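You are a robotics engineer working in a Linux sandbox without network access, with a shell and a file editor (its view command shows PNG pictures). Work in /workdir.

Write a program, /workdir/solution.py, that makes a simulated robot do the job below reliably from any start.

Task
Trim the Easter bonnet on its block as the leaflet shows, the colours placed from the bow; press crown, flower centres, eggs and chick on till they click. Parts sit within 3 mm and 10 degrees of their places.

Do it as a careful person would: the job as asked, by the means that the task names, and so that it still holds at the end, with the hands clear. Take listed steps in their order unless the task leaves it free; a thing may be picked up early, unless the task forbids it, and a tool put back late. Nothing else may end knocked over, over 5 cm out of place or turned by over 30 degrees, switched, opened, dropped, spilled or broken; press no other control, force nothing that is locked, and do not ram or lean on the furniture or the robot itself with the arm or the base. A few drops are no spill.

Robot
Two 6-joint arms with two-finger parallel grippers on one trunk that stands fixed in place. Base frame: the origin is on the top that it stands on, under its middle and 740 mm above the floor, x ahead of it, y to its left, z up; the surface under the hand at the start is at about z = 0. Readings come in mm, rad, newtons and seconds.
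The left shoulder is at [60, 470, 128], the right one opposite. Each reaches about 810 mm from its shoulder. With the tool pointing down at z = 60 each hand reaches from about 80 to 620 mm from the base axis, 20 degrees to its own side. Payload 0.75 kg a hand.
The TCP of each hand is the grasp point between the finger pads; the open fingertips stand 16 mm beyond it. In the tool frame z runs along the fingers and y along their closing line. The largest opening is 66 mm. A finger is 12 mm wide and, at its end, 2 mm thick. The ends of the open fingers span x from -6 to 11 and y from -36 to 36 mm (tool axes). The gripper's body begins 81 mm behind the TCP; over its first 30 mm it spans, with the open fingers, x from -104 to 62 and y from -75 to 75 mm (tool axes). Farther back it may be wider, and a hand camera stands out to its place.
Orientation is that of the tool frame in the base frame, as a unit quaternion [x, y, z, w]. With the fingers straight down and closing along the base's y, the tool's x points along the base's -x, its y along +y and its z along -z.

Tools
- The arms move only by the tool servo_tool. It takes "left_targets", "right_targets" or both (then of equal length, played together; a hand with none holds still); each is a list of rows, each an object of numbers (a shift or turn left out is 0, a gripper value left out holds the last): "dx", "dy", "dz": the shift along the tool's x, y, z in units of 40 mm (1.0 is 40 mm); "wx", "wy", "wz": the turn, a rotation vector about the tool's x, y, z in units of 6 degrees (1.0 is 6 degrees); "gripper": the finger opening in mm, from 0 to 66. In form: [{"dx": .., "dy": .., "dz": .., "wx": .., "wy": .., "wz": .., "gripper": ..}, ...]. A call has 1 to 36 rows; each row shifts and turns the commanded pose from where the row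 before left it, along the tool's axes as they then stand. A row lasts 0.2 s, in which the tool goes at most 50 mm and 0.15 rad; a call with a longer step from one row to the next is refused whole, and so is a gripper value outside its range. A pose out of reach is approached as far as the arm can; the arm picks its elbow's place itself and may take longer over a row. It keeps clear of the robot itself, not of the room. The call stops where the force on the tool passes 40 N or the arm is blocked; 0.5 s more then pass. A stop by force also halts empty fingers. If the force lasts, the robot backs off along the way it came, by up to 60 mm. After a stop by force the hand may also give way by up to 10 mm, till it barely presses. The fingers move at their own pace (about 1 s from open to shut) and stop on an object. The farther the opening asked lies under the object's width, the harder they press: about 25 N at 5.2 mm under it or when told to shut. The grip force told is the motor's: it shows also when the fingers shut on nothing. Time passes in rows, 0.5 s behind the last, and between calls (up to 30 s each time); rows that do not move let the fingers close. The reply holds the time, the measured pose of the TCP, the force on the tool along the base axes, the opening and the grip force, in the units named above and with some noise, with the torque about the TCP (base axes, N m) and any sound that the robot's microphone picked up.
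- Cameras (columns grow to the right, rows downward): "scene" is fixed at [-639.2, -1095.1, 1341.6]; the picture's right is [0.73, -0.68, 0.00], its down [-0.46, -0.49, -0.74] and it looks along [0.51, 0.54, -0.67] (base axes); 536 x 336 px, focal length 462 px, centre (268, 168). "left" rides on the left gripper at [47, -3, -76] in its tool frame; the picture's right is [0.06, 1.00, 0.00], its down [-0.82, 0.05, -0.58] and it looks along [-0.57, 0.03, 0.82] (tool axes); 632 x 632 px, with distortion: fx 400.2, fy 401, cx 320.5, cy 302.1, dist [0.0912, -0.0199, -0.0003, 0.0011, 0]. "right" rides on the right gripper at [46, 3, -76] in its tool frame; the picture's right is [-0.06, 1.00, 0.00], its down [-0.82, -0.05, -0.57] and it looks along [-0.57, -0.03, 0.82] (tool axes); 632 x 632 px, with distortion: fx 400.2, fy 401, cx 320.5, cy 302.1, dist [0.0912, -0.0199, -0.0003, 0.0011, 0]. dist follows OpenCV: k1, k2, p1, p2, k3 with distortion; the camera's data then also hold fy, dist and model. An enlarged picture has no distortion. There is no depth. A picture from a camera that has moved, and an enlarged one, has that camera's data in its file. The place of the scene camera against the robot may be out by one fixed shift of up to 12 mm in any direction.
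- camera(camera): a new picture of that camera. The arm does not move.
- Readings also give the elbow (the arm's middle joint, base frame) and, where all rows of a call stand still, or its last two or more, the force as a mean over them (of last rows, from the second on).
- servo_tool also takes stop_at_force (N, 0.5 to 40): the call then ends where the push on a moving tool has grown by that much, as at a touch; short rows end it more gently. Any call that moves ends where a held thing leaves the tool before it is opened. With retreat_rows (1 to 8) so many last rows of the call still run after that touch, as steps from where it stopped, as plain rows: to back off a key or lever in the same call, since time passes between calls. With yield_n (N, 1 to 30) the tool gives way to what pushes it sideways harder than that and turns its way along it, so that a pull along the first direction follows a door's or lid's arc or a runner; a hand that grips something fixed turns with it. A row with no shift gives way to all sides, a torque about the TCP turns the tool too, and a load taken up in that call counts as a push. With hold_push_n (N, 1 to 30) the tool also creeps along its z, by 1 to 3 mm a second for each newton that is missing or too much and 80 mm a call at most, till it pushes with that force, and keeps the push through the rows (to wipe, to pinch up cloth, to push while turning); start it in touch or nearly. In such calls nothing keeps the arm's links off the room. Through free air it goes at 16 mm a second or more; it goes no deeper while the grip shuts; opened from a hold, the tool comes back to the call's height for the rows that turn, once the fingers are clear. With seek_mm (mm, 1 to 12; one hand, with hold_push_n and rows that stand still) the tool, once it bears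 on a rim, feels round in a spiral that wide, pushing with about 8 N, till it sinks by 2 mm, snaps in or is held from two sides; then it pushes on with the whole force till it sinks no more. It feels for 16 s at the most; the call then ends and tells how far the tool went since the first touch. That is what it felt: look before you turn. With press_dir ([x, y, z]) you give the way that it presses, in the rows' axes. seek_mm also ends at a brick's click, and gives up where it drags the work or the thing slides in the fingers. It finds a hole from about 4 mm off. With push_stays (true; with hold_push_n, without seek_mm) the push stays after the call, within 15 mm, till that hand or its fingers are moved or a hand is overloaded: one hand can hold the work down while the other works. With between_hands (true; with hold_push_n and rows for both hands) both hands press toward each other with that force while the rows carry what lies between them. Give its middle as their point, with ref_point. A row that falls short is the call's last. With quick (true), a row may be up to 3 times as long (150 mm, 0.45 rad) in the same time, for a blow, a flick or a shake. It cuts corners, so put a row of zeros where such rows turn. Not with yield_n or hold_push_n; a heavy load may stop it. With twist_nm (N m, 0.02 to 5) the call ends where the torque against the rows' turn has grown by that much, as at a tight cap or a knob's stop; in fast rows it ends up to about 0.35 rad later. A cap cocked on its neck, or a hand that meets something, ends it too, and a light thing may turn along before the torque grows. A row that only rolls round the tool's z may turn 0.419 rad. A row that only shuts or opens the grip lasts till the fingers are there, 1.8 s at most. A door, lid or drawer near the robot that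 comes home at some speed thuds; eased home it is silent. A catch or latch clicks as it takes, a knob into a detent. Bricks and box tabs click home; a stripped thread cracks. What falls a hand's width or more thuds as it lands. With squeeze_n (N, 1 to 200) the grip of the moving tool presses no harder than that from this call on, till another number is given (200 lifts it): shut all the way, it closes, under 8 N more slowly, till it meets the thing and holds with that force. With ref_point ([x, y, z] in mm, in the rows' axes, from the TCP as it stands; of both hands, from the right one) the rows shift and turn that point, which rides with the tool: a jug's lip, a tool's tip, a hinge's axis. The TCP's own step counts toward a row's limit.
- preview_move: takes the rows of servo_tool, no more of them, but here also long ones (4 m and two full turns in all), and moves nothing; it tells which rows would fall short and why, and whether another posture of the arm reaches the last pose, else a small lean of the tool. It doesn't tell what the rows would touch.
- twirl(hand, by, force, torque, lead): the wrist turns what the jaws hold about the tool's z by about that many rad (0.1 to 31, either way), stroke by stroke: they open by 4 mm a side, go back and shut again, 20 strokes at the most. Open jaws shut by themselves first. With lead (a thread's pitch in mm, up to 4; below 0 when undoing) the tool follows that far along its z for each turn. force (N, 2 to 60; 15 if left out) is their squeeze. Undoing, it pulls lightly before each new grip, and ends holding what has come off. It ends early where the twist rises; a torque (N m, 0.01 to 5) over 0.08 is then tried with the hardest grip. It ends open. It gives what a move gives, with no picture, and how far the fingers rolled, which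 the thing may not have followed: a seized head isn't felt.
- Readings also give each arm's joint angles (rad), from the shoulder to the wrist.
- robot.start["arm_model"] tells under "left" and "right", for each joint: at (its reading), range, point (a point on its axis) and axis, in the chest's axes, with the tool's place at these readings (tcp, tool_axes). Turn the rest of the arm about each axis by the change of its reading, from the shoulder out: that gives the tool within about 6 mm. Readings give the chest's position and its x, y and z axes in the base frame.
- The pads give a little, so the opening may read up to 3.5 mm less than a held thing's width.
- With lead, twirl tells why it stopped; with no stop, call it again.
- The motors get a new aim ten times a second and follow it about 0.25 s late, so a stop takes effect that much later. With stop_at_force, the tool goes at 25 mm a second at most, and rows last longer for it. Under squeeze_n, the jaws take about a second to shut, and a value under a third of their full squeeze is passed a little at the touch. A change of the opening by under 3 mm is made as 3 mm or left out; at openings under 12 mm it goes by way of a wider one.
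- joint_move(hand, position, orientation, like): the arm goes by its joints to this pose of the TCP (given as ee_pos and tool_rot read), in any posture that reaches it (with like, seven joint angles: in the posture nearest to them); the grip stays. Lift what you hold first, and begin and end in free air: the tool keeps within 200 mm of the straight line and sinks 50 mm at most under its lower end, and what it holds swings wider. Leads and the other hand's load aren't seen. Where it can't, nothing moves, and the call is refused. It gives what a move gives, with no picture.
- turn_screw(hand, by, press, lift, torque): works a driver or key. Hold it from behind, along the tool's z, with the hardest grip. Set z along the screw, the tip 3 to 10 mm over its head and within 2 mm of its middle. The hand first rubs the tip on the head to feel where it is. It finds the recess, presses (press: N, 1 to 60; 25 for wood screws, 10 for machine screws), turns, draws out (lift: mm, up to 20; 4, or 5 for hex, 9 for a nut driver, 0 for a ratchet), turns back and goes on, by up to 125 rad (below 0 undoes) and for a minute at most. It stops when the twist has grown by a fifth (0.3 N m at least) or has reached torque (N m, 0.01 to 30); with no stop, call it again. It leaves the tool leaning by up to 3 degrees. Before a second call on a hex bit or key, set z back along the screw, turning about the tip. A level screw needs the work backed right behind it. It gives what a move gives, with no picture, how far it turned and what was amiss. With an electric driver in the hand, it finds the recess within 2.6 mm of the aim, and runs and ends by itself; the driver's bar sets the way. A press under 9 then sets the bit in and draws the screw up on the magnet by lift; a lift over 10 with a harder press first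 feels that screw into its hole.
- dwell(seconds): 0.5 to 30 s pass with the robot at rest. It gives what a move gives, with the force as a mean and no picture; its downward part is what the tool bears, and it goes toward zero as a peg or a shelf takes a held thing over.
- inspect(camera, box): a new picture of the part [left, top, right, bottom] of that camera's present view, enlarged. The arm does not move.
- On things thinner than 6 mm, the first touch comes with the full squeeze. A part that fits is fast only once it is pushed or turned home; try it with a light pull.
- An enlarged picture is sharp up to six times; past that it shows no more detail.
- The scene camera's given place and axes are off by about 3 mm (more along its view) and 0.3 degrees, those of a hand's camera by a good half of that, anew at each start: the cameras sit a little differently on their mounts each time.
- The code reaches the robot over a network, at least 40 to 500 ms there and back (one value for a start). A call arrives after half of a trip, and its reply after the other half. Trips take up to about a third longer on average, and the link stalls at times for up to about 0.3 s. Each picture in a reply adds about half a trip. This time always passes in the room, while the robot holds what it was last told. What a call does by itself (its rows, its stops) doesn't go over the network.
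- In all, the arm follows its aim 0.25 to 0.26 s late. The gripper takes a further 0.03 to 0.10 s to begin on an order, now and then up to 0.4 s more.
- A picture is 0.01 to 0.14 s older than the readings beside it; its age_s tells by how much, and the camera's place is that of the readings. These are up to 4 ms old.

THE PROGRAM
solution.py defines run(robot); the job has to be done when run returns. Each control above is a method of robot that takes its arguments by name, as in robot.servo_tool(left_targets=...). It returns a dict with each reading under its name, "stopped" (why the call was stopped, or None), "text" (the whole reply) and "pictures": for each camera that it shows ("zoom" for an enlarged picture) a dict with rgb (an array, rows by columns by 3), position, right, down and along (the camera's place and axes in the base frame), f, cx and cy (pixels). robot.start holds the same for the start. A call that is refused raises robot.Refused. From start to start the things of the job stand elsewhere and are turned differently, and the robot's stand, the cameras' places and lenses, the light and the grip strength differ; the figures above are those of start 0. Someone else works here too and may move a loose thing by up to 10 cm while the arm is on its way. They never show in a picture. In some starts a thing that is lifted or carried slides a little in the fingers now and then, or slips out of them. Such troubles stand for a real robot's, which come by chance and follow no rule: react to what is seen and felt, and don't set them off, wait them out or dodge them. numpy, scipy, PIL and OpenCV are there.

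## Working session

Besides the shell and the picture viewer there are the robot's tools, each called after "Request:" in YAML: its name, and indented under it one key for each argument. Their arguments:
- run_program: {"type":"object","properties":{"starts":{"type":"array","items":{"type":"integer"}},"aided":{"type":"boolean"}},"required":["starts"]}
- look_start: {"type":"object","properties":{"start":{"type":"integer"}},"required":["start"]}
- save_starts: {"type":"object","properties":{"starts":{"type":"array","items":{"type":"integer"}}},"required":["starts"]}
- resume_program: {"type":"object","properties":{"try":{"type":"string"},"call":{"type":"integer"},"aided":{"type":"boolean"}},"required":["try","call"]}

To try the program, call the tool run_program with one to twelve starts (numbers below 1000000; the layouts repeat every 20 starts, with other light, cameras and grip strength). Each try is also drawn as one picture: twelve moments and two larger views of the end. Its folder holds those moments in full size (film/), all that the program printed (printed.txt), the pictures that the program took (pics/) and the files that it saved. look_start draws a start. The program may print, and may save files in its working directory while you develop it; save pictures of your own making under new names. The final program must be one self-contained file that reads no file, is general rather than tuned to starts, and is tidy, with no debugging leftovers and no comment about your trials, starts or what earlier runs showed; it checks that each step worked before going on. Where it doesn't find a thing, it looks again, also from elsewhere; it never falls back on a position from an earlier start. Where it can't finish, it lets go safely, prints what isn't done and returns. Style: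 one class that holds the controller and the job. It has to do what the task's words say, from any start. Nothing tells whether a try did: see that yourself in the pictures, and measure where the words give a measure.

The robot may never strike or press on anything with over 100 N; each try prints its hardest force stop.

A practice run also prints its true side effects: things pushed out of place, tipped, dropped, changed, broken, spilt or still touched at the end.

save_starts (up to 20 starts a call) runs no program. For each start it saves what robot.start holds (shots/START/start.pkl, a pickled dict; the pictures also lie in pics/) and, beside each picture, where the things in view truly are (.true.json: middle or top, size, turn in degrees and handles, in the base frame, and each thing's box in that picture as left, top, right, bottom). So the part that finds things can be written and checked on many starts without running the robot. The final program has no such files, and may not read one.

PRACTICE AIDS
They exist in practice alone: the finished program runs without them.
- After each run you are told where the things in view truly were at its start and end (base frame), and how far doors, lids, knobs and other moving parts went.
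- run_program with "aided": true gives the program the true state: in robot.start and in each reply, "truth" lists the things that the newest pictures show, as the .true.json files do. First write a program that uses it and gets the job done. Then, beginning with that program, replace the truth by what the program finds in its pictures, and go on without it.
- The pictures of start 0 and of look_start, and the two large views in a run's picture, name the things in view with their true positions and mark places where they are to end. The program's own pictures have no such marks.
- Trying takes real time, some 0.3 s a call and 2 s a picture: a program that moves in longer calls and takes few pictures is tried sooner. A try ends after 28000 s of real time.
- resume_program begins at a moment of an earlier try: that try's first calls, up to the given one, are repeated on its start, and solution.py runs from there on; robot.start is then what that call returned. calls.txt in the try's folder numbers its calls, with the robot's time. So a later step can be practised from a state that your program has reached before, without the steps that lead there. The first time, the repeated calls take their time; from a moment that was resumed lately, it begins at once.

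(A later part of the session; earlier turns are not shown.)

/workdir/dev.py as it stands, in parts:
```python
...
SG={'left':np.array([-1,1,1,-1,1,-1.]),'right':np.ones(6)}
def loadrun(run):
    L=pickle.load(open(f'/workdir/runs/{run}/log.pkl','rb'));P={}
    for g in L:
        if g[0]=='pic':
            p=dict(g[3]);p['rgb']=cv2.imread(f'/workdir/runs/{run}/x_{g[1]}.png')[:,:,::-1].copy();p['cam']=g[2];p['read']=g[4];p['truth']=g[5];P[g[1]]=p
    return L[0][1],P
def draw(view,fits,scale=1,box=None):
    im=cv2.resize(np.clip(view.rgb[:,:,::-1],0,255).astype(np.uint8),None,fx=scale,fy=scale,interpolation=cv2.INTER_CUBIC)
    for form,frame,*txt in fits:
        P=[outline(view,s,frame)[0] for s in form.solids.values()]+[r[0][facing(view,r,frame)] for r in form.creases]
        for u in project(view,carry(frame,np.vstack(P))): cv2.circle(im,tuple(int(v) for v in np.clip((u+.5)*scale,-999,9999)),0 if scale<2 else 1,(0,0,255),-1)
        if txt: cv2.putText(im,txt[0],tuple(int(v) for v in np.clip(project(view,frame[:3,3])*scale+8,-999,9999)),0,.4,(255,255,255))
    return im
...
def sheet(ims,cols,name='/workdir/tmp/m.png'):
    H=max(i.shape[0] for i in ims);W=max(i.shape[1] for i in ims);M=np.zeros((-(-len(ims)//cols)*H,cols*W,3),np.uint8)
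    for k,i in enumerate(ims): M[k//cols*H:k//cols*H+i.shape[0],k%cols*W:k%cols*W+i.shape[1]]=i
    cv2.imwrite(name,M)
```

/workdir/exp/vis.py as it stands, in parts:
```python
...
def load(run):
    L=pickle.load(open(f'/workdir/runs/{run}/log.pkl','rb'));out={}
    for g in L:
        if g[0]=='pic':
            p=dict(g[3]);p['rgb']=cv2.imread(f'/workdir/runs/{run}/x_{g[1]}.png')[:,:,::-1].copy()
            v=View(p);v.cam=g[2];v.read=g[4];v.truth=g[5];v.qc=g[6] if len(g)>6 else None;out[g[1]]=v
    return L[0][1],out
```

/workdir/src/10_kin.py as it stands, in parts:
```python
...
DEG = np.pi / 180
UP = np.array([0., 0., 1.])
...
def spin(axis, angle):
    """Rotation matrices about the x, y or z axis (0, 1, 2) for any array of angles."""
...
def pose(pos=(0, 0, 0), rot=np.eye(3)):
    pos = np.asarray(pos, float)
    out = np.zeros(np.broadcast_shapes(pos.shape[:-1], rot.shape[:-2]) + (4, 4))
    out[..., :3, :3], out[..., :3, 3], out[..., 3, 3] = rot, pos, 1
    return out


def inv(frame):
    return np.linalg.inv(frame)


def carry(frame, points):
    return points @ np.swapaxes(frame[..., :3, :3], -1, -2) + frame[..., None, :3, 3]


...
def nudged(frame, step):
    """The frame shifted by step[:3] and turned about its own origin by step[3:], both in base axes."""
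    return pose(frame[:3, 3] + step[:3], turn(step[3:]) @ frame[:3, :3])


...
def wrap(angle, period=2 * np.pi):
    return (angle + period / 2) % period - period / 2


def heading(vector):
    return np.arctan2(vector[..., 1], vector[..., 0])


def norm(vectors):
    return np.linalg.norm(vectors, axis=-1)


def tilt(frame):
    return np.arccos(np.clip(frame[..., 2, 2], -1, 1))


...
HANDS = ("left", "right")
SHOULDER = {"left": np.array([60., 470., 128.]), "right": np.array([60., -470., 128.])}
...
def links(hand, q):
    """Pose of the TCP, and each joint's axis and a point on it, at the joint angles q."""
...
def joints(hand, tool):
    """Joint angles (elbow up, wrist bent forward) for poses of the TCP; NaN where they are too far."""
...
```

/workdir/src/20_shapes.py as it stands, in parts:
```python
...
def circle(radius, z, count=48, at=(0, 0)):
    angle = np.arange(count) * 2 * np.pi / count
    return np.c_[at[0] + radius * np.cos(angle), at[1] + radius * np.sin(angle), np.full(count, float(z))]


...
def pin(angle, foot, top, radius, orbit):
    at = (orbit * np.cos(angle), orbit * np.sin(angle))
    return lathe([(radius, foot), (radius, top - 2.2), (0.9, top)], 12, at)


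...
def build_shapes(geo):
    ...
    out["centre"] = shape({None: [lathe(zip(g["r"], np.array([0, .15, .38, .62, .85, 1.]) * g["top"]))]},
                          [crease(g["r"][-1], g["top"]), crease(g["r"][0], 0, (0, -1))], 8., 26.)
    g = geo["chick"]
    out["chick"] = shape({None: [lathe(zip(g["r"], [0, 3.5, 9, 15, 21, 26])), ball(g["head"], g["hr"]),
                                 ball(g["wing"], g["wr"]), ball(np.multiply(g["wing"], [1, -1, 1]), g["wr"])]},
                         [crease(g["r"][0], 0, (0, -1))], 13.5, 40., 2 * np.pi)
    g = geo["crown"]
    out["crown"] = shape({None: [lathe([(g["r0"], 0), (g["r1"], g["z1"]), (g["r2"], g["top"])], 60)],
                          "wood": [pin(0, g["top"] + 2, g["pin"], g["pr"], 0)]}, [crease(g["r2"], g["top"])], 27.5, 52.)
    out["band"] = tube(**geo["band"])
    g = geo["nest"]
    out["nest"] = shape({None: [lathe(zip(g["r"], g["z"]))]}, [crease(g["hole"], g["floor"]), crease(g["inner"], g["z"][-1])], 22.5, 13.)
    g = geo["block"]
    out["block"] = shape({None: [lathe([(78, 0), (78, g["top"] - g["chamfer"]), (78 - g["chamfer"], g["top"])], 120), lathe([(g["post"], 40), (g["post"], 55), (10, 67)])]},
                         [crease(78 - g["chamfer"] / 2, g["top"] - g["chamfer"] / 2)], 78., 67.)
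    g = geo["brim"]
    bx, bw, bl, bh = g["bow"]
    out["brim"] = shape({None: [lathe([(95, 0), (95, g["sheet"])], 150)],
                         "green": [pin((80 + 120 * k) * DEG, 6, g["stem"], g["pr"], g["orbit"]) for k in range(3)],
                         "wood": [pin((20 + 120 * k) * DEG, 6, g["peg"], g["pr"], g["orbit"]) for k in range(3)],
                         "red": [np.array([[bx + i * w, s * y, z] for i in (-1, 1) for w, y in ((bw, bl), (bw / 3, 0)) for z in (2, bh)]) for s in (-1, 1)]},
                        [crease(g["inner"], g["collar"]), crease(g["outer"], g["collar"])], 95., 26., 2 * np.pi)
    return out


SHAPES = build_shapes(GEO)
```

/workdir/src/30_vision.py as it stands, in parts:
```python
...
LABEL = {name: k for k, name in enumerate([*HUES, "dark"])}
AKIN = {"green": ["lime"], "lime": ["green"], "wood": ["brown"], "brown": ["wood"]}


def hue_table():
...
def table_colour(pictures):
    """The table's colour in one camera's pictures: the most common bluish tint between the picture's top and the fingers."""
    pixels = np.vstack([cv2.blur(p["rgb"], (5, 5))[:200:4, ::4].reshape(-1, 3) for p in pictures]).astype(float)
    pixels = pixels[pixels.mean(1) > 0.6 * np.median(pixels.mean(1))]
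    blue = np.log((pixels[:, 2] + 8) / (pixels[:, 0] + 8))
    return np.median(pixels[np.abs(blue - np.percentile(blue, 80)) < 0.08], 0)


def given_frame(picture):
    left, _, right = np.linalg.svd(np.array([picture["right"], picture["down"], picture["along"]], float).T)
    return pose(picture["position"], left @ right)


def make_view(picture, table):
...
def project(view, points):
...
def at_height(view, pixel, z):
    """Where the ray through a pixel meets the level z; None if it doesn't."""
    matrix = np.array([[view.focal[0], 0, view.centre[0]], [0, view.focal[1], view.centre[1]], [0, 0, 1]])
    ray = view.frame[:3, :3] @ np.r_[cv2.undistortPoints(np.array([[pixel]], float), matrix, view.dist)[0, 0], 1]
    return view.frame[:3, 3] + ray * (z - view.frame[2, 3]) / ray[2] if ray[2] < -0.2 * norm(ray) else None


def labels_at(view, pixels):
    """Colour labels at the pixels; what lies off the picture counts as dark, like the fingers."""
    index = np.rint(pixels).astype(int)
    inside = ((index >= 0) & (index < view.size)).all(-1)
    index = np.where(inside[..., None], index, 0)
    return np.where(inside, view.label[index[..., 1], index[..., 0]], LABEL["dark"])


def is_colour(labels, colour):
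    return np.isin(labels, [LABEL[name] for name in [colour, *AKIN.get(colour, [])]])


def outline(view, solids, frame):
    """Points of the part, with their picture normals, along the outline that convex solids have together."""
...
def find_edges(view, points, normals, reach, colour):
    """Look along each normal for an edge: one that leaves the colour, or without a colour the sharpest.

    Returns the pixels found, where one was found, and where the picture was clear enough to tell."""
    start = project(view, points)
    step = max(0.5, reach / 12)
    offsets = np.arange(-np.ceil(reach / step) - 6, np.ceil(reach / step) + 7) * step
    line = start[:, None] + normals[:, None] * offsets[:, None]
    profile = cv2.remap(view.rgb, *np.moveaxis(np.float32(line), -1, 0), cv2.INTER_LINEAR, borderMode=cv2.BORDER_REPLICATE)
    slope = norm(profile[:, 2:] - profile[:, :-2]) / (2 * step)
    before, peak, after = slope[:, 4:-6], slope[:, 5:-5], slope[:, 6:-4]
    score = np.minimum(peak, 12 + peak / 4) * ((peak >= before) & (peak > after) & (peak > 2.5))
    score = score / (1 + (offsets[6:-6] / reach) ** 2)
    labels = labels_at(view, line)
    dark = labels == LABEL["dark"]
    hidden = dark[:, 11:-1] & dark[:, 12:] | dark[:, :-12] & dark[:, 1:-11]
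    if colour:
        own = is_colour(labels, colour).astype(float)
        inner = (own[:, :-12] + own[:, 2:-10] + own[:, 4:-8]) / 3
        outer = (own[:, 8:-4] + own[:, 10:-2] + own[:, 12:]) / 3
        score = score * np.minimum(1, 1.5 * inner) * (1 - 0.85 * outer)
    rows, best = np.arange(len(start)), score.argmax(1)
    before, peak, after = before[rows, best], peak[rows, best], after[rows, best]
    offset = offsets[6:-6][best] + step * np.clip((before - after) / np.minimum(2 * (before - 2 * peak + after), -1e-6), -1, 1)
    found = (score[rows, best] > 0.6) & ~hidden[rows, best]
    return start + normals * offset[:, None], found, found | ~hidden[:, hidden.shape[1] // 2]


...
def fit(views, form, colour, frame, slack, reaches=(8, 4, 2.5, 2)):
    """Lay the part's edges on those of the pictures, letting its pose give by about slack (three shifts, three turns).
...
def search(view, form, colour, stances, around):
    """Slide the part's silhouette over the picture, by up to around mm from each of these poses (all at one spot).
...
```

View /workdir/tmp/m.png

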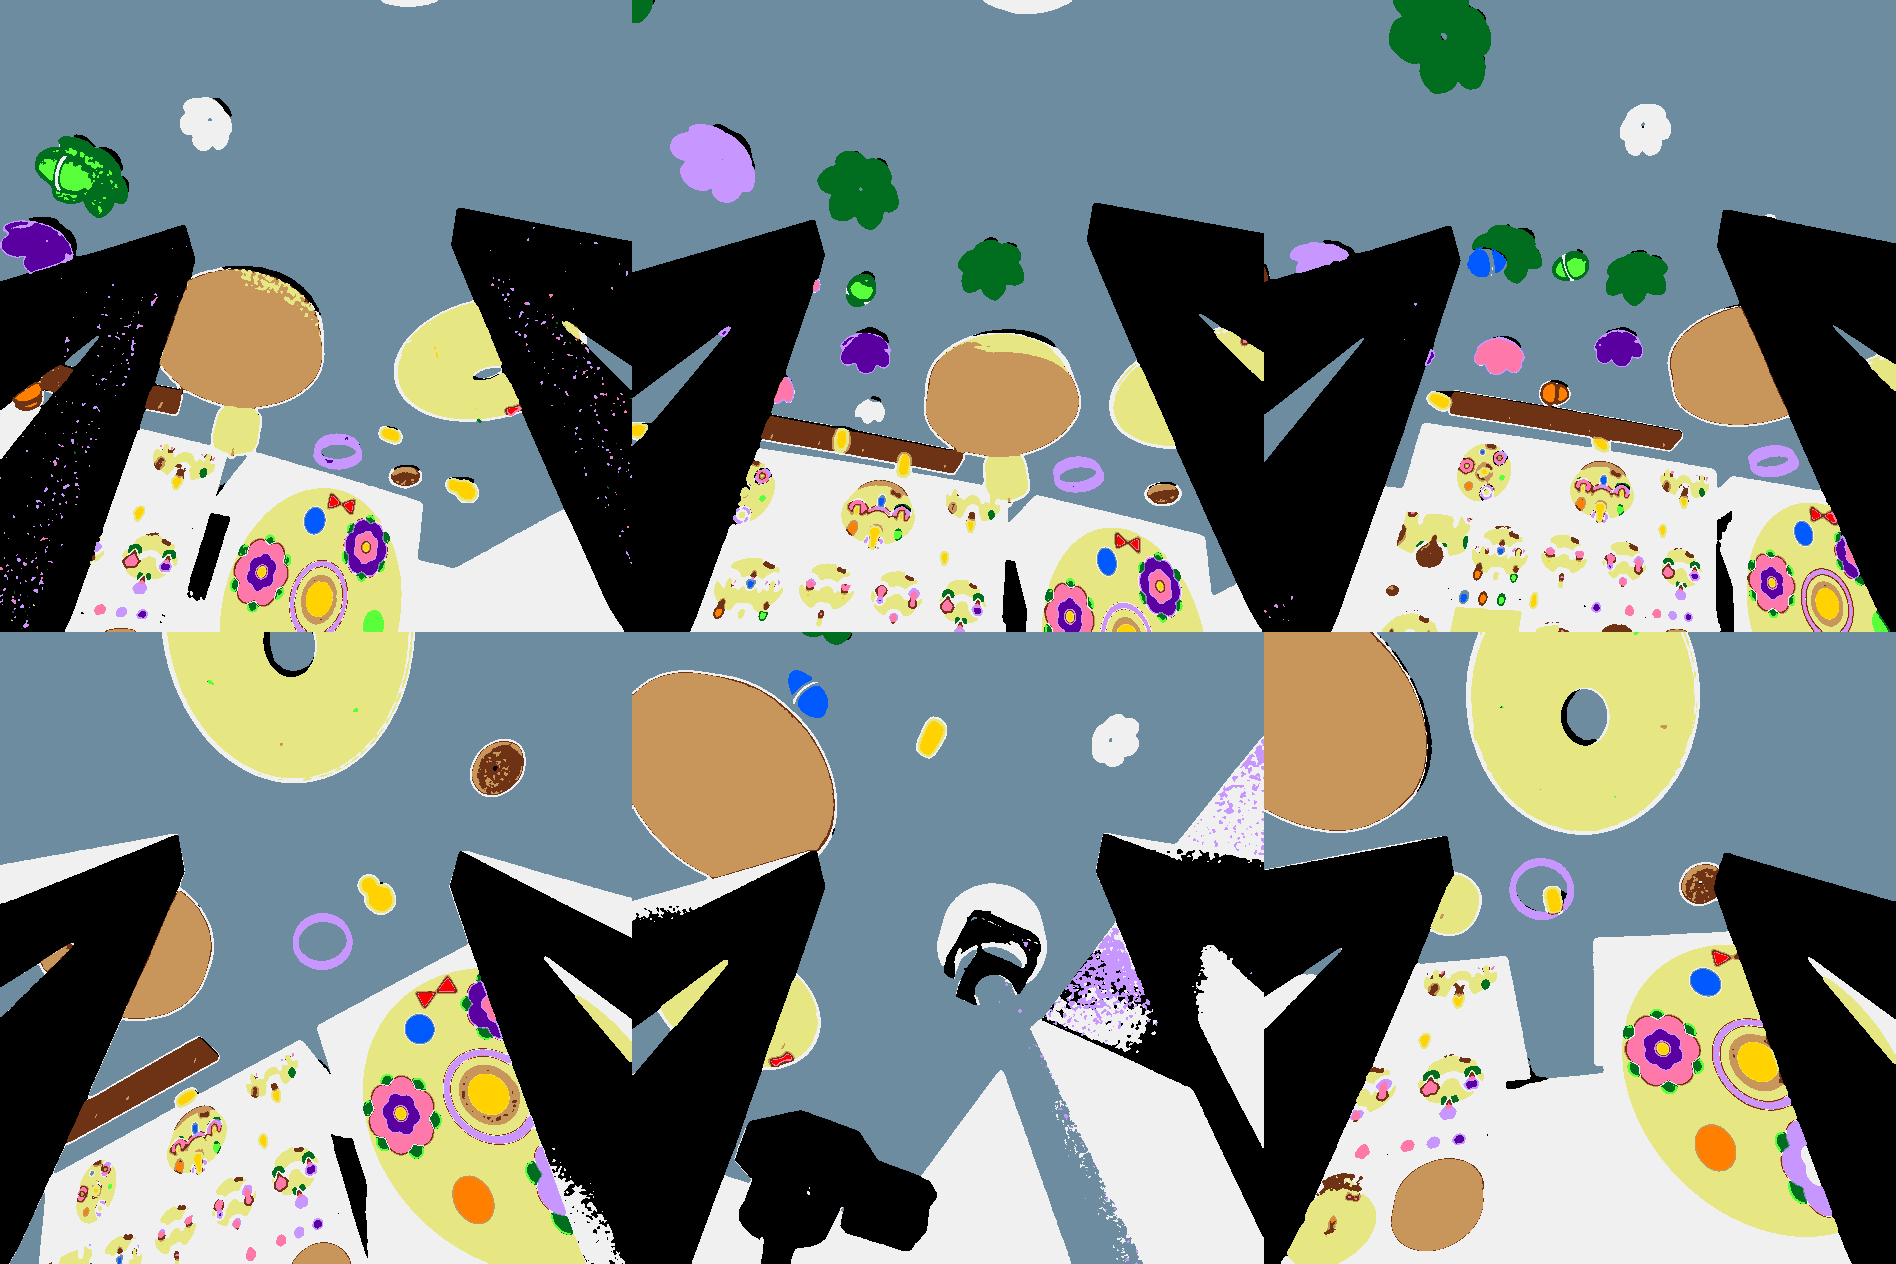

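```bash
cd /workdir; python - <<'E'
s=open('src/30_vision.py').read()
s=s.replace('''AKIN = {"green": ["lime"], "lime": ["green"], "wood": ["brown"], "brown": ["wood"]}
''','''AKIN = {"green": ["lime"], "lime": ["green"], "wood": ["brown"], "brown": ["wood"]}
FRINGE = {"straw": ["white"], "wood": ["straw"], "orange": ["brown", "red"]}    # what rims and shaded sides look like
''')
s=s.replace('''def is_colour(labels, colour):
    return np.isin(labels, [LABEL[name] for name in [colour, *AKIN.get(colour, [])]])
''','''def is_colour(labels, colour, fringe=False):
    names = [colour, *AKIN.get(colour, []), *(FRINGE.get(colour, []) if fringe else [])]
    return np.isin(np.arange(len(LABEL)), [LABEL[name] for name in names])[labels]
''')
s=s.replace('''    if colour:
        own = is_colour(labels, colour).astype(float)
''','''    if colour == "darker":
        score = score * ((profile[:, 7:-5] - profile[:, 5:-7]).sum(-1) > 0)
    elif colour:
        own = is_colour(labels, colour, True).astype(float)
''')
s=s.replace('''    """Look along each normal for an edge: one that leaves the colour, or without a colour the sharpest.
''','''    """Look along each normal for an edge: one that leaves the colour (or a "darker" thing), else the sharpest.
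''')
open('src/30_vision.py','w').write(s)
s=open('src/20_shapes.py').read()
s=s.replace('''"green": [pin((80 + 120 * k) * DEG, 6, g["stem"], g["pr"], g["orbit"]) for k in range(3)],
                         "wood": [pin((20 + 120 * k) * DEG, 6, g["peg"], g["pr"], g["orbit"]) for k in range(3)],''','''"darker": [pin((20 + 60 * k) * DEG, 6, g["stem" if k % 2 else "peg"], g["pr"], g["orbit"]) for k in range(6)],''').replace('"wood": [pin(0,','"darker": [pin(0,')
open('src/20_shapes.py','w').write(s)
E
cat > src/35_detect.py <<'E'
# ---------------------------------------------------------------- finding things

COUNT = {("block", "wood"): 1, ("brim", "straw"): 1, ("crown", "straw"): 1, ("band", "lilac"): 1, ("nest", "brown"): 1,
         ("leaf", "green"): 3, ("large", "pink"): 1, ("large", "lilac"): 1, ("large", "purple"): 1,
         ("small", "purple"): 1, ("small", "white"): 1, ("small", "pink"): 1, ("centre", "gold"): 3,
         ("chick", "gold"): 1, ("egg", "blue"): 1, ("egg", "orange"): 1, ("egg", "lime"): 1}
ROLLING = ("egg", "centre", "chick")


def middle(kind, frame):
    return frame[..., :3, 3] + frame[..., :3, 2] * SHAPES[kind].height / 2


def standing(place, yaw):
    return pose(place, spin(2, yaw))


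def lying(kind, place, yaw):
    """The part on its side with its middle over the place and its top toward the heading yaw; the chick lies face down."""
    form, rot = SHAPES[kind], spin(2, yaw) @ spin(1, np.pi / 2)
    return pose(place + UP * form.radius - rot[..., 2] * form.height / 2, rot)


def stances(kind, place):
    """The ways in which the part may rest at that place."""
    period = SHAPES[kind].period if kind != "brim" else 0
    upright = [standing(place, yaw) for yaw in (np.arange(6) * period / 6 if period else [0.])]
    return upright + [lying(kind, place, yaw) for yaw in np.arange(16 * (kind in ROLLING)) * np.pi / 8]


def silhouette(view, form, frame):
    mask = np.zeros(view.label.shape, np.uint8)
    for solid in form.solids[None]:
        hull = cv2.convexHull(np.float32(np.clip(project(view, carry(frame, solid)), -4000, 4000)))
        cv2.fillConvexPoly(mask, np.int32(hull * 16), 1, shift=4)
    return mask


def bow_heading(view, frame):
    """Heading of the red bow on a brim that lies at that pose; None if the picture doesn't show it."""
    angle = np.arange(360) * DEG
    arcs = np.stack([circle(radius, 5, 360) for radius in range(80, 92, 2)])
    red = np.mean(labels_at(view, project(view, carry(frame, arcs))) == LABEL["red"], 0)
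    if red.sum() < 3:
        return None
    return heading(frame[:3, 0]) + np.angle(red @ np.exp(1j * angle))


def judge(view, sort, found):
    """Add how much of the fitted part shows, has its colour, and has bare table around it; and one figure for all that."""
    form = SHAPES[sort[0]]
    labels = view.label[silhouette(view, form, found.frame) > 0]
    clear = labels != LABEL["dark"]
    points, normals = outline(view, form.solids[None], found.frame)
    around = labels_at(view, project(view, carry(found.frame, points)) + 4 * normals)
    found.sort, found.view, found.area = sort, view, clear.sum()
    found.shown = np.mean(labels_at(view, project(view, carry(found.frame, points)) - 3 * normals) != LABEL["dark"])
    found.filled = is_colour(labels, sort[1], True).sum() / (clear.sum() + 1)
    found.bare = np.sum(around == LABEL["table"]) / (np.sum(around != LABEL["dark"]) + 1)
    found.quality = found.share * found.filled
    return found


def examine(view, sort, place, around, doubt=0.):
    """The best fit of this sort of part within about around mm of the place. Doubt (0 to 1) is that in the camera's pose."""
    kind, colour = sort
    form = SHAPES[kind]
    ranked = search(view, form, colour, stances(kind, place), around)
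    best = None
    for score, frame in ranked[:3 if kind in ROLLING else 1]:
        if score < max(0.45, ranked[0][0] - 0.12):
            break
        loose = kind in ROLLING and tilt(frame) > 1
        slack = np.r_[20, 20, 0.7 + 5 * loose + 30 * doubt, [0.01 + 0.15 * loose + 0.08 * doubt] * 2, 0.3]
        size = form.radius * view.focal[0] / norm(frame[:3, 3] - view.frame[:3, 3])
        coarse = [size * 0.3 * doubt + 8, size * 0.15 * doubt + 8] if doubt > 0.5 else []
        found = fit([view], form, colour, frame, slack, [*coarse, max(4, size / 8), 4, 2.5, 2])
        if kind == "brim" and (bow := bow_heading(view, found.frame)) is not None:
            frame = found.frame @ standing(np.zeros(3), bow - heading(found.frame[:3, 0]))
            found = fit([view], form, colour, frame, slack, (5, 3, 2, 2))
            found.bow = True
        judge(view, sort, found)
        found.quality += 0.5 * (score - ranked[0][0])
        if best is None or found.quality > best.quality:
            best = found
    return best


def spot(view, sorts, doubt=0., level=0., near=None):
    """All parts of these sorts that the picture shows resting at about that level (within a (centre, radius), if given)."""
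    results = []
    for colour in dict.fromkeys(sort[1] for sort in sorts):
        mask = np.uint8(view.label == LABEL[colour] if colour == "lime" else is_colour(view.label, colour))
        for _ in range(3):
            mask = cv2.morphologyEx(cv2.morphologyEx(mask, cv2.MORPH_CLOSE, np.ones((3, 3))), cv2.MORPH_OPEN, np.ones((3, 3)))
            count, blobs, stats, centres = cv2.connectedComponentsWithStats(mask)
            for k in range(1, count):
                fits = []
                for sort in (sort for sort in sorts if sort[1] == colour and stats[k, 4] > 30):
                    form = SHAPES[sort[0]]
                    place = at_height(view, centres[k], level + min(form.radius, form.height / 2))
                    if place is None or near and norm(place[:2] - near[0][:2]) > near[1]:
                        continue
                    distance = norm(place - view.frame[:3, 3])
                    fill = stats[k, 4] * (distance / view.focal[0]) ** 2 / (np.pi * form.radius ** 2)
                    slant = (view.frame[2, 3] - level) / distance
                    if distance < 700 and slant > 0.4 and 0.15 < fill < 5:
                        fits.append(examine(view, sort, np.r_[place[:2], level], form.radius * 1.2, doubt))
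                best = max(filter(None, fits), key=lambda found: found.quality, default=None)
                if best and best.quality > 0.35 and best.shown > 0.3:
                    results.append(best)
                    mask[cv2.dilate(silhouette(view, SHAPES[best.sort[0]], best.frame), np.ones((5, 5))) > 0] = 0
                else:
                    mask[blobs == k] = 0
    return results


# ---------------------------------------------------------------- calibration
# An arm's errors: six joint offsets, the sag of three joints, and nudges of its stand and of its camera.

ERROR_SPREAD = np.r_[[0.03] * 6, [0.002] * 2, 0.01, [3.] * 3, [0.006] * 3, [2.] * 3, [0.004] * 3]


def gravity(hand, q):
    """Roughly the torque of the arm's weight on each joint, in N m."""
    tool, axes, points = links(hand, q)
    masses = [(7.8, 3, points[..., 1, :] * 0.35 + points[..., 2, :] * 0.65),
              (7.4, 3, points[..., 2, :] * 0.45 + points[..., 3, :] * 0.55),
              (8.8, 5, points[..., 3, :] + 80 * tool[..., :3, 2])]
    torque = np.zeros(q.shape)
    for (weight, _, centre), last in zip(masses, (2, 3, 5)):
        moment = np.cross(centre[..., None, :] - points, [0, 0, -weight / 1000])
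        torque[..., :last] += np.sum(moment * axes, -1)[..., :last]
    return torque


def joint_error(hand, q, errors):
    return errors[:6] + gravity(hand, q) * [0, errors[6], errors[7], errors[8], errors[8], 0]


def stand(hand, errors):
    return nudged(pose(SHOULDER[hand]), errors[9:15]) @ pose(-SHOULDER[hand])


def true_tool(hand, q, errors):
    return stand(hand, errors) @ links(hand, q + joint_error(hand, q, errors))[0]


def true_joints(hand, tool, errors):
    """The joint readings at which the TCP truly has that pose."""
    q = joints(hand, inv(stand(hand, errors)) @ tool)
    return q - joint_error(hand, q, errors)


def calibrate(sightings, mounts, errors):
    """Both arms' errors, from fits of things that stand on the table and that several pictures show."""
    marks, index = [], []
    for found in sightings:
        near = [k for k, mark in enumerate(marks) if mark.sort == found.sort
                and (COUNT[mark.sort] == 1 or norm(mark.frame[:2, 3] - found.frame[:2, 3]) < 35)]
        index.append(near[0] if near else len(marks))
        marks += [] if near else [found]
    index = np.array(index)
    local = np.array([inv(found.view.frame) @ found.frame for found in sightings])
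    q = np.array([found.view.q for found in sightings])
    left = np.array([found.view.hand == "left" for found in sightings])
    period = np.array([np.pi / 3 * (SHAPES[found.sort[0]].period == np.pi / 3) for found in sightings])
    roots = []
    for found, turns in zip(sightings, period):
        floor = np.diag(np.square([0.25, 0.25, 0.25, 0.002, 0.002, 0.005 if turns else 10.]))
        axes = np.kron(np.eye(2), found.view.frame[:3, :3])
        firm = axes.T @ found.information @ inv(np.eye(6) + floor @ found.information) @ axes
        values, vectors = np.linalg.eigh((firm + firm.T) / 2)
        roots.append(np.sqrt(np.maximum(values, 0))[:, None] * vectors.T)
    roots, size = np.array(roots), len(ERROR_SPREAD)

    def residuals(x):
        cameras = np.zeros_like(local)
        for hand, mine, own in zip(HANDS, (left, ~left), x[:2 * size].reshape(2, -1) * ERROR_SPREAD):
            cameras[mine] = true_tool(hand, q[mine], own) @ nudged(mounts[hand], own[15:])
        frames, mark = cameras @ local, x[2 * size:].reshape(-1, 3)[index]
        off = np.c_[frames[:, :2, 3] - mark[:, :2], frames[:, 2, 3], -frames[:, 1, 2], frames[:, 0, 2],
                    wrap(heading(frames[:, :3, 0]) - mark[:, 2] / 50, np.pi / 3) * (period > 0)]
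        return (roots @ (off.reshape(-1, 2, 3) @ cameras[:, :3, :3]).reshape(-1, 6, 1))[..., 0]

    x = np.r_[np.concatenate([errors[hand] / ERROR_SPREAD for hand in HANDS]),
              np.ravel([[*mark.frame[:2, 3], 50 * heading(mark.frame[:3, 0])] for mark in marks])]
    prior = np.r_[np.ones(2 * size), np.zeros(3 * len(marks))]
    for width in (100, 30, 10, 5, 3, 3, 3, 3):
        now = residuals(x)
        weight = 1 / np.sqrt(1 + np.sum(now ** 2, 1, keepdims=True) / width ** 2)
        slope = np.array([((residuals(x + step) - now) * weight).ravel() for step in np.eye(len(x)) * 1e-4]) * 1e4
        x = x - np.linalg.solve(slope @ slope.T + np.diag(prior + 1e-4), slope @ (now * weight).ravel() + prior * x)
    return dict(zip(HANDS, x[:2 * size].reshape(2, -1) * ERROR_SPREAD)), norm(residuals(x))


E
cat >> dev.py <<'E'
def mounts_of(st,P):
    out={}
    for h in HANDS:
        M=[inv(links(h,np.array(p['read'][h+'_joint angles'])[[0,1,3,4,5,6]]*SG[h])[0])@given_frame(p) for p in P.values() if p['cam']==h]
        if M: out[h]=pose(np.median([m[:3,3] for m in M],0),Rotation.from_matrix([m[:3,:3] for m in M]).mean().as_matrix())
        else: out[h]=pose()
    return out
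def views_of(run,pick=lambda n:True):
    st,P=loadrun(run);mounts=mounts_of(st,P);V={}
    tabs={h:table_colour([p for p in P.values() if p['cam']==h and 'dist' in p]) for h in HANDS if any(p['cam']==h for p in P.values())}
    for n,p in P.items():
        if not pick(n): continue
        v=make_view(p,tabs[p['cam']]);v.hand=p['cam'];v.name=n;v.truth=p['truth'];v.read=p['read'];v.given=v.frame
        v.q=joints(v.hand,v.frame@inv(mounts[v.hand]));V[n]=v
    return st,V,mounts
def place(V,mounts,err):
    for v in V.values(): v.frame=true_tool(v.hand,v.q,err[v.hand])@nudged(mounts[v.hand],err[v.hand][15:])
def auto_cal(V,mounts,log=False):
    err={h:np.zeros(21) for h in HANDS}
    for doubt,sorts in((1.,[s for s in COUNT if s[0] in('block','brim')]),(.3,[s for s in COUNT if s[0] not in ROLLING])):
        t=time.time();S=[f for v in V.values() if v.dist.any() for f in spot(v,sorts,doubt)];n=len(S)
        S=[f for f in S if f.quality>.6 and f.bare>.4 and f.shown>.45];t1=time.time()
        err,r=calibrate(S,mounts,err)
        for f in S: f.local=inv(f.view.frame)@f.frame
        place(V,mounts,err)
        for f,x in zip(S,r): f.frame=f.view.frame@f.local;f.res=x
        if log: print(n,len(S),[sum(f.view.hand==h for f in S) for h in HANDS],'res',np.percentile(r,[50,75,90,100]),f'{t1-t:.1f}s {time.time()-t1:.1f}s')
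    return err,S
E
cat > tmp/t2.py <<'E'
exec(open('/workdir/dev.py').read())
for s in map(int,sys.argv[1:]):
    st,V,mounts=views_of(f'010_start{s}');err,S=auto_cal(V,mounts,True)
    for h in HANDS: e=err[h];print('  ',h,e[:6]/DEG,e[6:9]*1e3,e[9:12],e[12:15]/DEG,e[15:18],e[18:]/DEG)
    pickle.dump((err,[(f.sort,f.view.name,f.frame,f.res,f.quality) for f in S]),open(f'tmp/cal010_{s}.pkl','wb'))
sheet([draw(v,[(SHAPES[f.sort[0]],f.frame,f'{f.quality:.2f} {f.res:.0f}') for f in S if f.view is v]) for v in [V[k] for k in('l00','l01','l02','r03','r04','r05')]],3)
E
python tmp/t2.py 0 8
```

```text
24 20 [13, 7] res [4.07 6.53 9.34 9.58] 2.1s 0.4s
164 74 [30, 44] res [   3.64    6.28   10.96 1157.17] 13.9s 0.5s
   left [-0.94 -0.06 -0.45  2.42 -2.7   2.23] [-0.07 -1.11  3.94] [-0.42 -0.74 -1.56] [ 0.11 -0.01 -0.04] [ 0.53 -0.37 -1.86] [0.07 0.09 0.04]
   right [-1.32 -1.24  0.83  3.49 -2.32 -3.48] [ 0.87 -0.77  5.83] [ 0.42  0.74 -5.92] [ 0.06 -0.06 -0.05] [-0.92  0.13  4.72] [ 0.33 -0.29 -0.06]
21 11 [10, 1] res [2.25 3.22 3.39 4.16] 1.5s 0.3s
171 64 [43, 21] res [ 3.65  5.62  8.24 16.27] 14.4s 0.8s
   left [ 0.17 -0.49 -0.59  0.    0.08 -2.11] [ 0.84 -0.06  1.9 ] [ 0.35 -3.23 -1.95] [0.   0.24 0.01] [-1.83  1.49  3.22] [ 0.23 -0.01 -0.05]
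   right [ 1.74  0.64 -0.24 -4.73 -2.13  5.38] [ 0.63  0.08 -4.91] [-0.35  3.23 -3.46] [ 0.   -0.52  0.07] [ 2.76 -0.8   0.59] [-0.17 -0.25  0.11]
```

View /workdir/tmp/m.png

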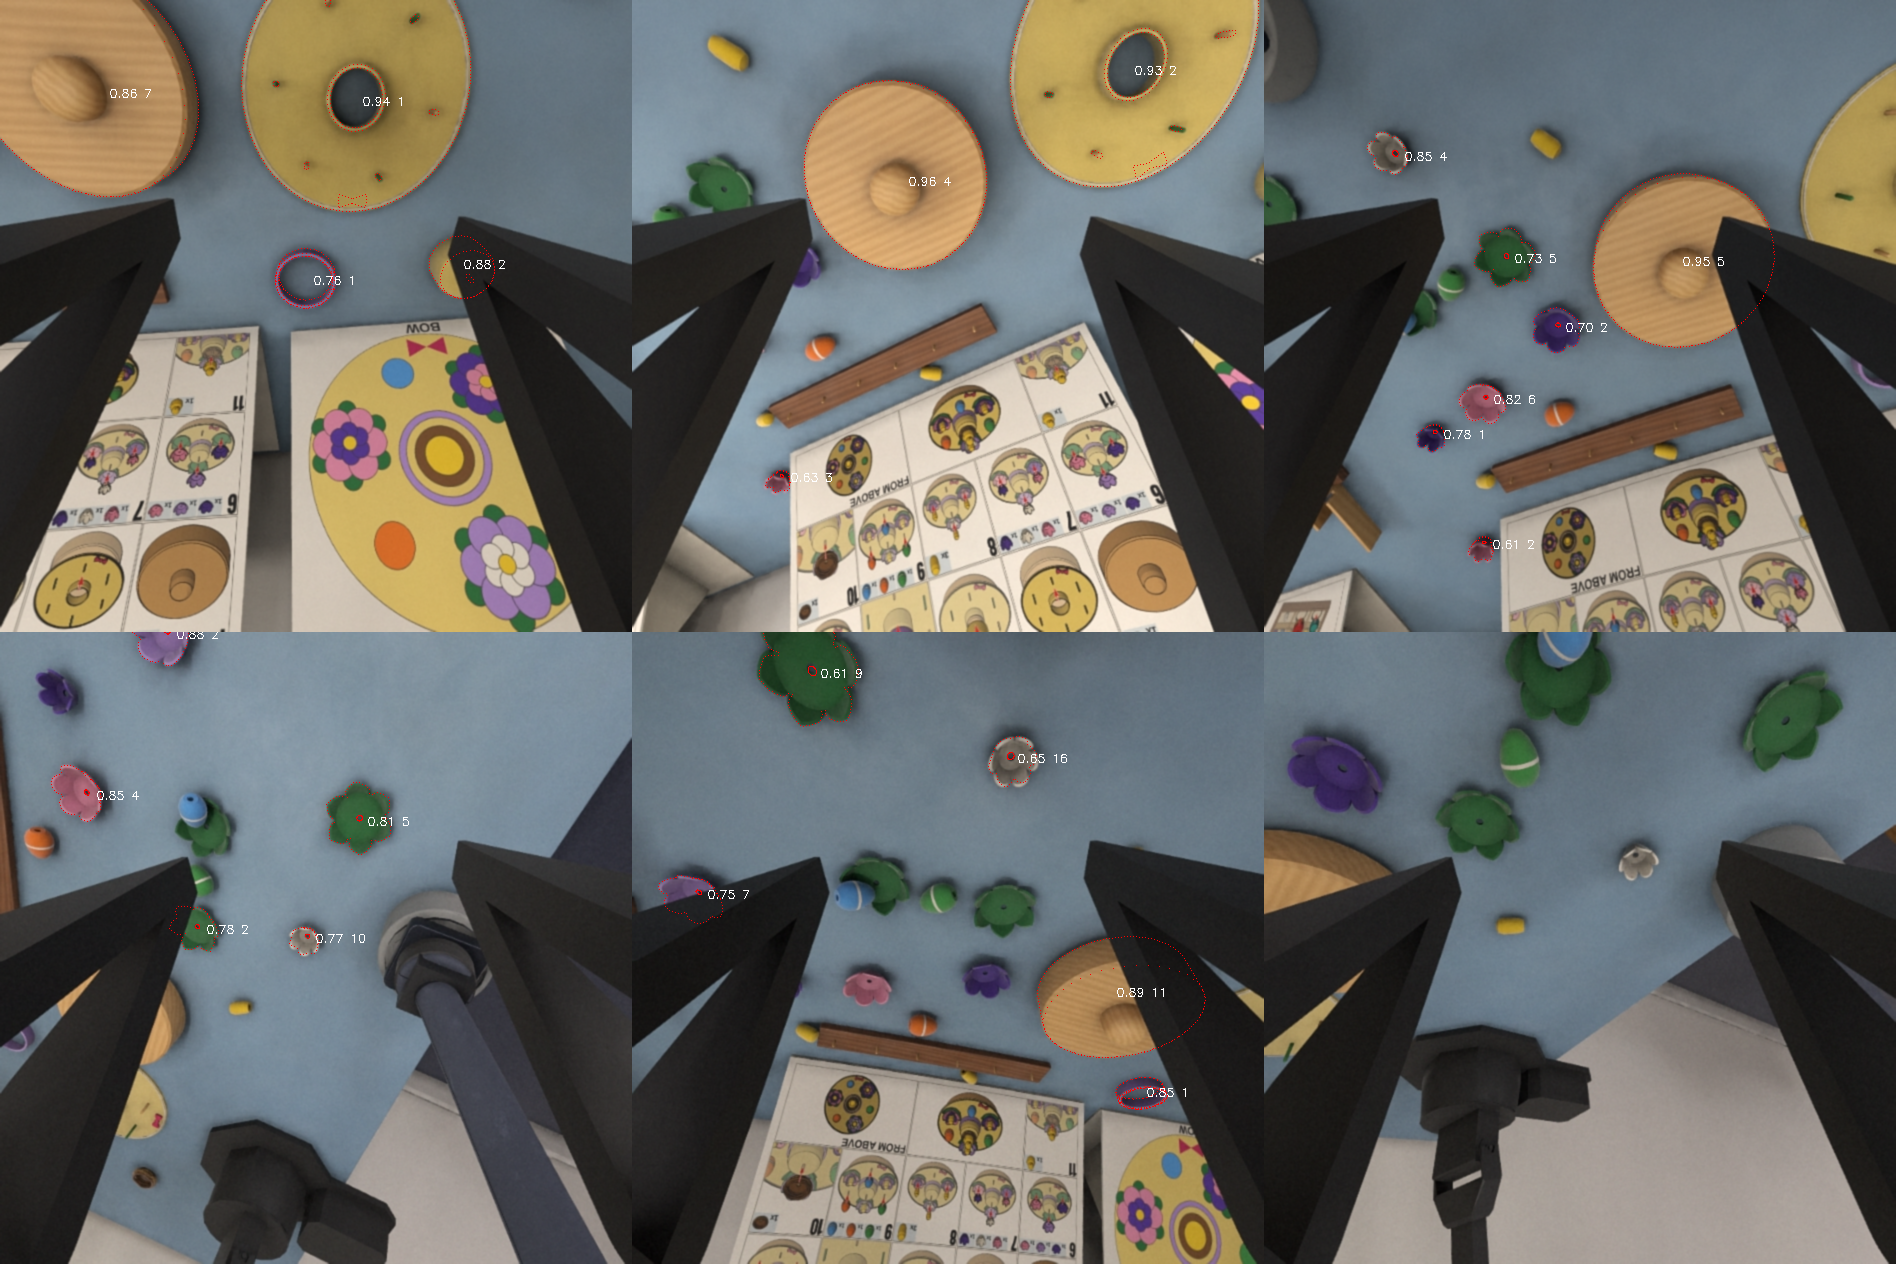

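```bash
cd /workdir; sed -i 's/^ERROR_SPREAD = .*/ERROR_SPREAD = np.r_[0.02, 0.02, 0.02, 0.05, 0.04, 0.06, 0.002, 0.002, 0.01, [3.] * 3, [0.006] * 3, [2.] * 3, [0.004] * 3]/' src/35_detect.py
python - <<'E'
s=open('/workdir/dev.py').read()
s=s.replace("""((1.,[s for s in COUNT if s[0] in('block','brim')]),(.3,[s for s in COUNT if s[0] not in ROLLING]))""","""((1.,[s for s in COUNT if s[0] in('block','brim','large','leaf')]),(.2,[s for s in COUNT if s[0] not in ROLLING]))""")
s+='''
import os,json
if os.path.exists('/workdir/tmp/geo.json') and 'GEO' in globals(): GEO=json.load(open('/workdir/tmp/geo.json'));SHAPES=build_shapes(GEO)
'''
open('/workdir/dev.py','w').write(s)
E
cat > tmp/g1.py <<'E'
# calibrate runs and collect part instances
exec(open('/workdir/dev.py').read())
for run in sys.argv[1:]:
    st,V,mounts=views_of(run);err,S=auto_cal(V,mounts,True)
    for h in HANDS: e=err[h];print('  ',h,e[:6]/DEG,e[6:9]*1e3,e[9:12],e[12:15]/DEG,e[15:18],e[18:]/DEG)
    F=[f for v in V.values() if v.dist.any() for f in spot(v,[s for s in COUNT if s[0] in ROLLING],0.) if f.quality>.55 and f.bare>.4]+[f for f in S if f.res<8]
    pickle.dump((err,[(f.sort,f.view.name,f.frame,f.quality,hasattr(f,'bow')) for f in F]),open(f'tmp/cal_{run}.pkl','wb'))
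E
(python tmp/g1.py 009_start10 010_start{0,1,2,3,4} > tmp/a.txt 2>&1 &  python tmp/g1.py 010_start{5,6,7,8,9} > tmp/b.txt 2>&1; wait); cat tmp/a.txt tmp/b.txt
```

```text
86 49 [48, 1] res [ 5.38  7.99 10.89 83.  ] 10.2s 0.6s
166 82 [81, 1] res [ 2.66  5.87  9.18 11.76] 18.7s 1.1s
   left [-0.    0.66  0.27  2.63 -0.41 -0.19] [ 0.01 -0.86  1.22] [ 0.   -0.    0.64] [ 0.04 -0.87 -0.  ] [ 1.01 -2.75  2.32] [0.06 0.16 0.03]
   right [-0.    0.17 -0.09  1.41 -2.88  2.16] [ 0.21 -0.07 -1.03] [ 0.    0.   -0.85] [ 0.    0.03 -0.  ] [ 0.22 -0.02  0.3 ] [-0.02 -0.03  0.01]
76 54 [16, 38] res [ 4.76  8.17  9.35 15.55] 7.8s 0.9s
153 78 [30, 48] res [   3.43    5.69   12.05 1083.99] 15.8s 1.1s
   left [-0.88 -0.13 -0.58  2.41 -2.66  2.26] [-0.03 -0.68  3.84] [-0.88 -1.41 -1.67] [ 0.17  0.01 -0.08] [ 0.32 -0.32 -1.87] [0.08 0.12 0.01]
   right [-1.24 -1.33  0.8   3.51 -2.14 -3.54] [ 0.92 -0.79  5.51] [ 0.88  1.41 -7.66] [ 0.09 -0.05 -0.11] [-0.48 -1.01  4.8 ] [ 0.19 -0.39 -0.01]
68 48 [19, 29] res [ 3.5   6.37 11.43 19.29] 7.4s 0.7s
173 81 [31, 50] res [ 3.12  5.31  8.07 14.68] 15.7s 0.8s
   left [ 0.24  0.58 -0.52  0.23  1.04 -2.85] [-0.15  1.48  2.95] [ 0.66 -2.5   1.04] [-0.   -0.57  0.02] [ 3.13 -0.26 -1.36] [-0.04  0.08 -0.01]
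   right [ 1.34 -1.47  0.8  -3.08 -1.53 -2.94] [ 2.19 -0.5   8.25] [-0.66  2.5  -8.17] [ 0.32 -0.21  0.12] [1.35 0.97 0.67] [ 0.04 -0.09 -0.02]
89 65 [27, 38] res [ 3.65  5.48 13.97 28.7 ] 7.8s 0.8s
157 84 [37, 47] res [ 3.08  4.31  6.81 19.43] 15.7s 1.0s
   left [-0.84 -0.01 -0.34  2.68  1.15  1.33] [ 0.44  1.53 -3.42] [-0.87 -1.6  -2.02] [ 0.13 -0.5  -0.08] [-1.56 -0.25  0.58] [-0.08  0.04  0.01]
   right [-1.25 -1.23  1.39  4.26  0.86 -2.04] [1.59 1.67 2.9 ] [ 0.87  1.6  -4.83] [ 0.87  0.01 -0.11] [-0.25  1.15  2.37] [ 0.21 -0.33 -0.02]
83 66 [33, 33] res [ 5.24  9.91 13.16 19.68] 7.3s 0.9s
189 93 [47, 46] res [ 3.03  4.55  5.97 15.12] 16.4s 1.4s
   left [-1.15 -0.31 -0.78  2.3  -1.88  0.69] [0.56 2.12 5.97] [-0.99 -1.81 -0.58] [ 0.09  0.08 -0.1 ] [-1.23  1.6  -0.77] [ 0.05 -0.06 -0.01]
   right [-1.22 -0.92  0.82  2.73  0.1  -1.4 ] [ 1.76 -0.85  3.42] [ 0.99  1.81 -5.77] [ 0.85  0.13 -0.11] [ 1.96  1.73 -0.5 ] [ 0.05 -0.26 -0.02]
74 53 [24, 29] res [ 5.32  7.55 11.29 20.49] 7.2s 0.6s
182 78 [36, 42] res [  3.23   5.36   8.83 628.65] 14.5s 1.0s
   left [-0.95 -0.38  0.29  3.15 -0.59 -2.32] [0.67 0.24 4.05] [-0.14 -3.6  -0.79] [-0.31 -0.09 -0.09] [-0.37  1.83  0.99] [-0.05  0.1  -0.03]
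   right [ 0.62 -0.41  0.88 -2.03 -1.03 -2.54] [ 0.96 -0.09  4.81] [ 0.14  3.6  -5.89] [ 0.27 -0.54  0.06] [-0.18  2.27  1.58] [ 0.17 -0.02 -0.04]
80 57 [28, 29] res [  4.88   7.86  12.9  813.36] 7.3s 0.8s
179 85 [42, 43] res [ 2.99  4.77  7.57 18.16] 16.4s 1.0s
   left [-0.5  -0.09 -0.32  0.38 -1.95 -2.73] [0.76 0.56 4.32] [-0.6  -1.94 -0.68] [-0.34  0.01 -0.04] [-1.63 -2.55  0.81] [ 0.08 -0.01  0.02]
   right [-0.94 -1.3   1.03  2.01  0.14 -3.3 ] [ 1.84 -0.84 11.46] [ 0.6   1.94 -4.17] [ 0.32 -0.2  -0.08] [ 3.2  -0.29 -0.11] [ 0.23 -0.2  -0.01]
85 55 [30, 25] res [ 5.07 11.22 14.03 19.87] 7.8s 0.6s
177 75 [38, 37] res [ 3.    5.69  8.45 15.74] 15.5s 1.1s
   left [-0.06  0.09 -0.66  1.36  2.17 -1.88] [-0.78  2.43  8.8 ] [ 0.22 -3.07 -1.41] [ 0.15 -0.24 -0.01] [-1.34  0.94  0.8 ] [ 0.2  -0.21 -0.02]
   right [ 0.6  -0.92  0.62 -0.16 -1.21  1.68] [0.96 1.54 3.52] [-0.22  3.07 -5.37] [ 0.12 -0.39  0.05] [1.45 1.18 2.48] [ 0.28 -0.57 -0.  ]
83 48 [33, 15] res [ 5.7   7.91  9.41 17.83] 8.8s 0.7s
161 70 [46, 24] res [3.7  5.41 6.7  8.39] 18.9s 1.2s
   left [-1.25  0.1   0.01  2.68 -0.62 -3.05] [ 0.33 -0.49  5.49] [-0.45 -3.46  0.57] [ 0.05 -0.31 -0.11] [-1.06  1.44  0.61] [ 0.23  0.12 -0.03]
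   right [ 0.18 -0.22  0.54 -2.04  0.5   0.66] [ 1.46  1.88 -4.81] [ 0.45  3.46 -5.78] [ 0.37 -0.95  0.02] [ 1.35 -0.84  2.5 ] [ 0.07 -0.45  0.01]
80 45 [26, 19] res [ 4.3   6.92  9.93 15.58] 8.2s 0.7s
172 74 [46, 28] res [   3.85    5.56 1227.21 1640.26] 17.3s 1.2s
   left [ 0.07 -0.54 -0.32  0.02  0.14 -2.15] [ 1.1  -1.21 -0.85] [ 0.68 -4.26 -3.  ] [0.03 0.29 0.01] [-1.96  2.45  1.77] [ 0.37 -0.01 -0.03]
   right [ 1.57  0.25  0.24 -4.7  -2.48  5.41] [ 1.47  0.94 -2.14] [-0.68  4.26 -4.93] [ 0.38 -0.72  0.14] [ 1.54 -1.09  0.86] [-0.22 -0.12  0.04]
96 87 [41, 46] res [ 5.34  8.71 13.14 16.5 ] 8.5s 1.3s
199 101 [38, 63] res [ 3.31  5.14  8.57 14.57] 16.7s 1.3s
   left [-0.68  0.21 -1.08  1.24 -0.5   0.4 ] [ 0.51  3.37 -4.59] [-0.07 -2.46  0.34] [-0.39  0.06 -0.06] [-0.15 -1.37  0.29] [-0.15  0.19  0.02]
   right [ 0.52 -0.22 -0.17 -2.87  1.51  0.33] [ 1.34  1.28 -0.52] [ 0.07  2.46 -7.4 ] [ 0.77 -0.32  0.05] [ 0.28 -0.79  2.68] [-0.02 -0.38  0.01]
```

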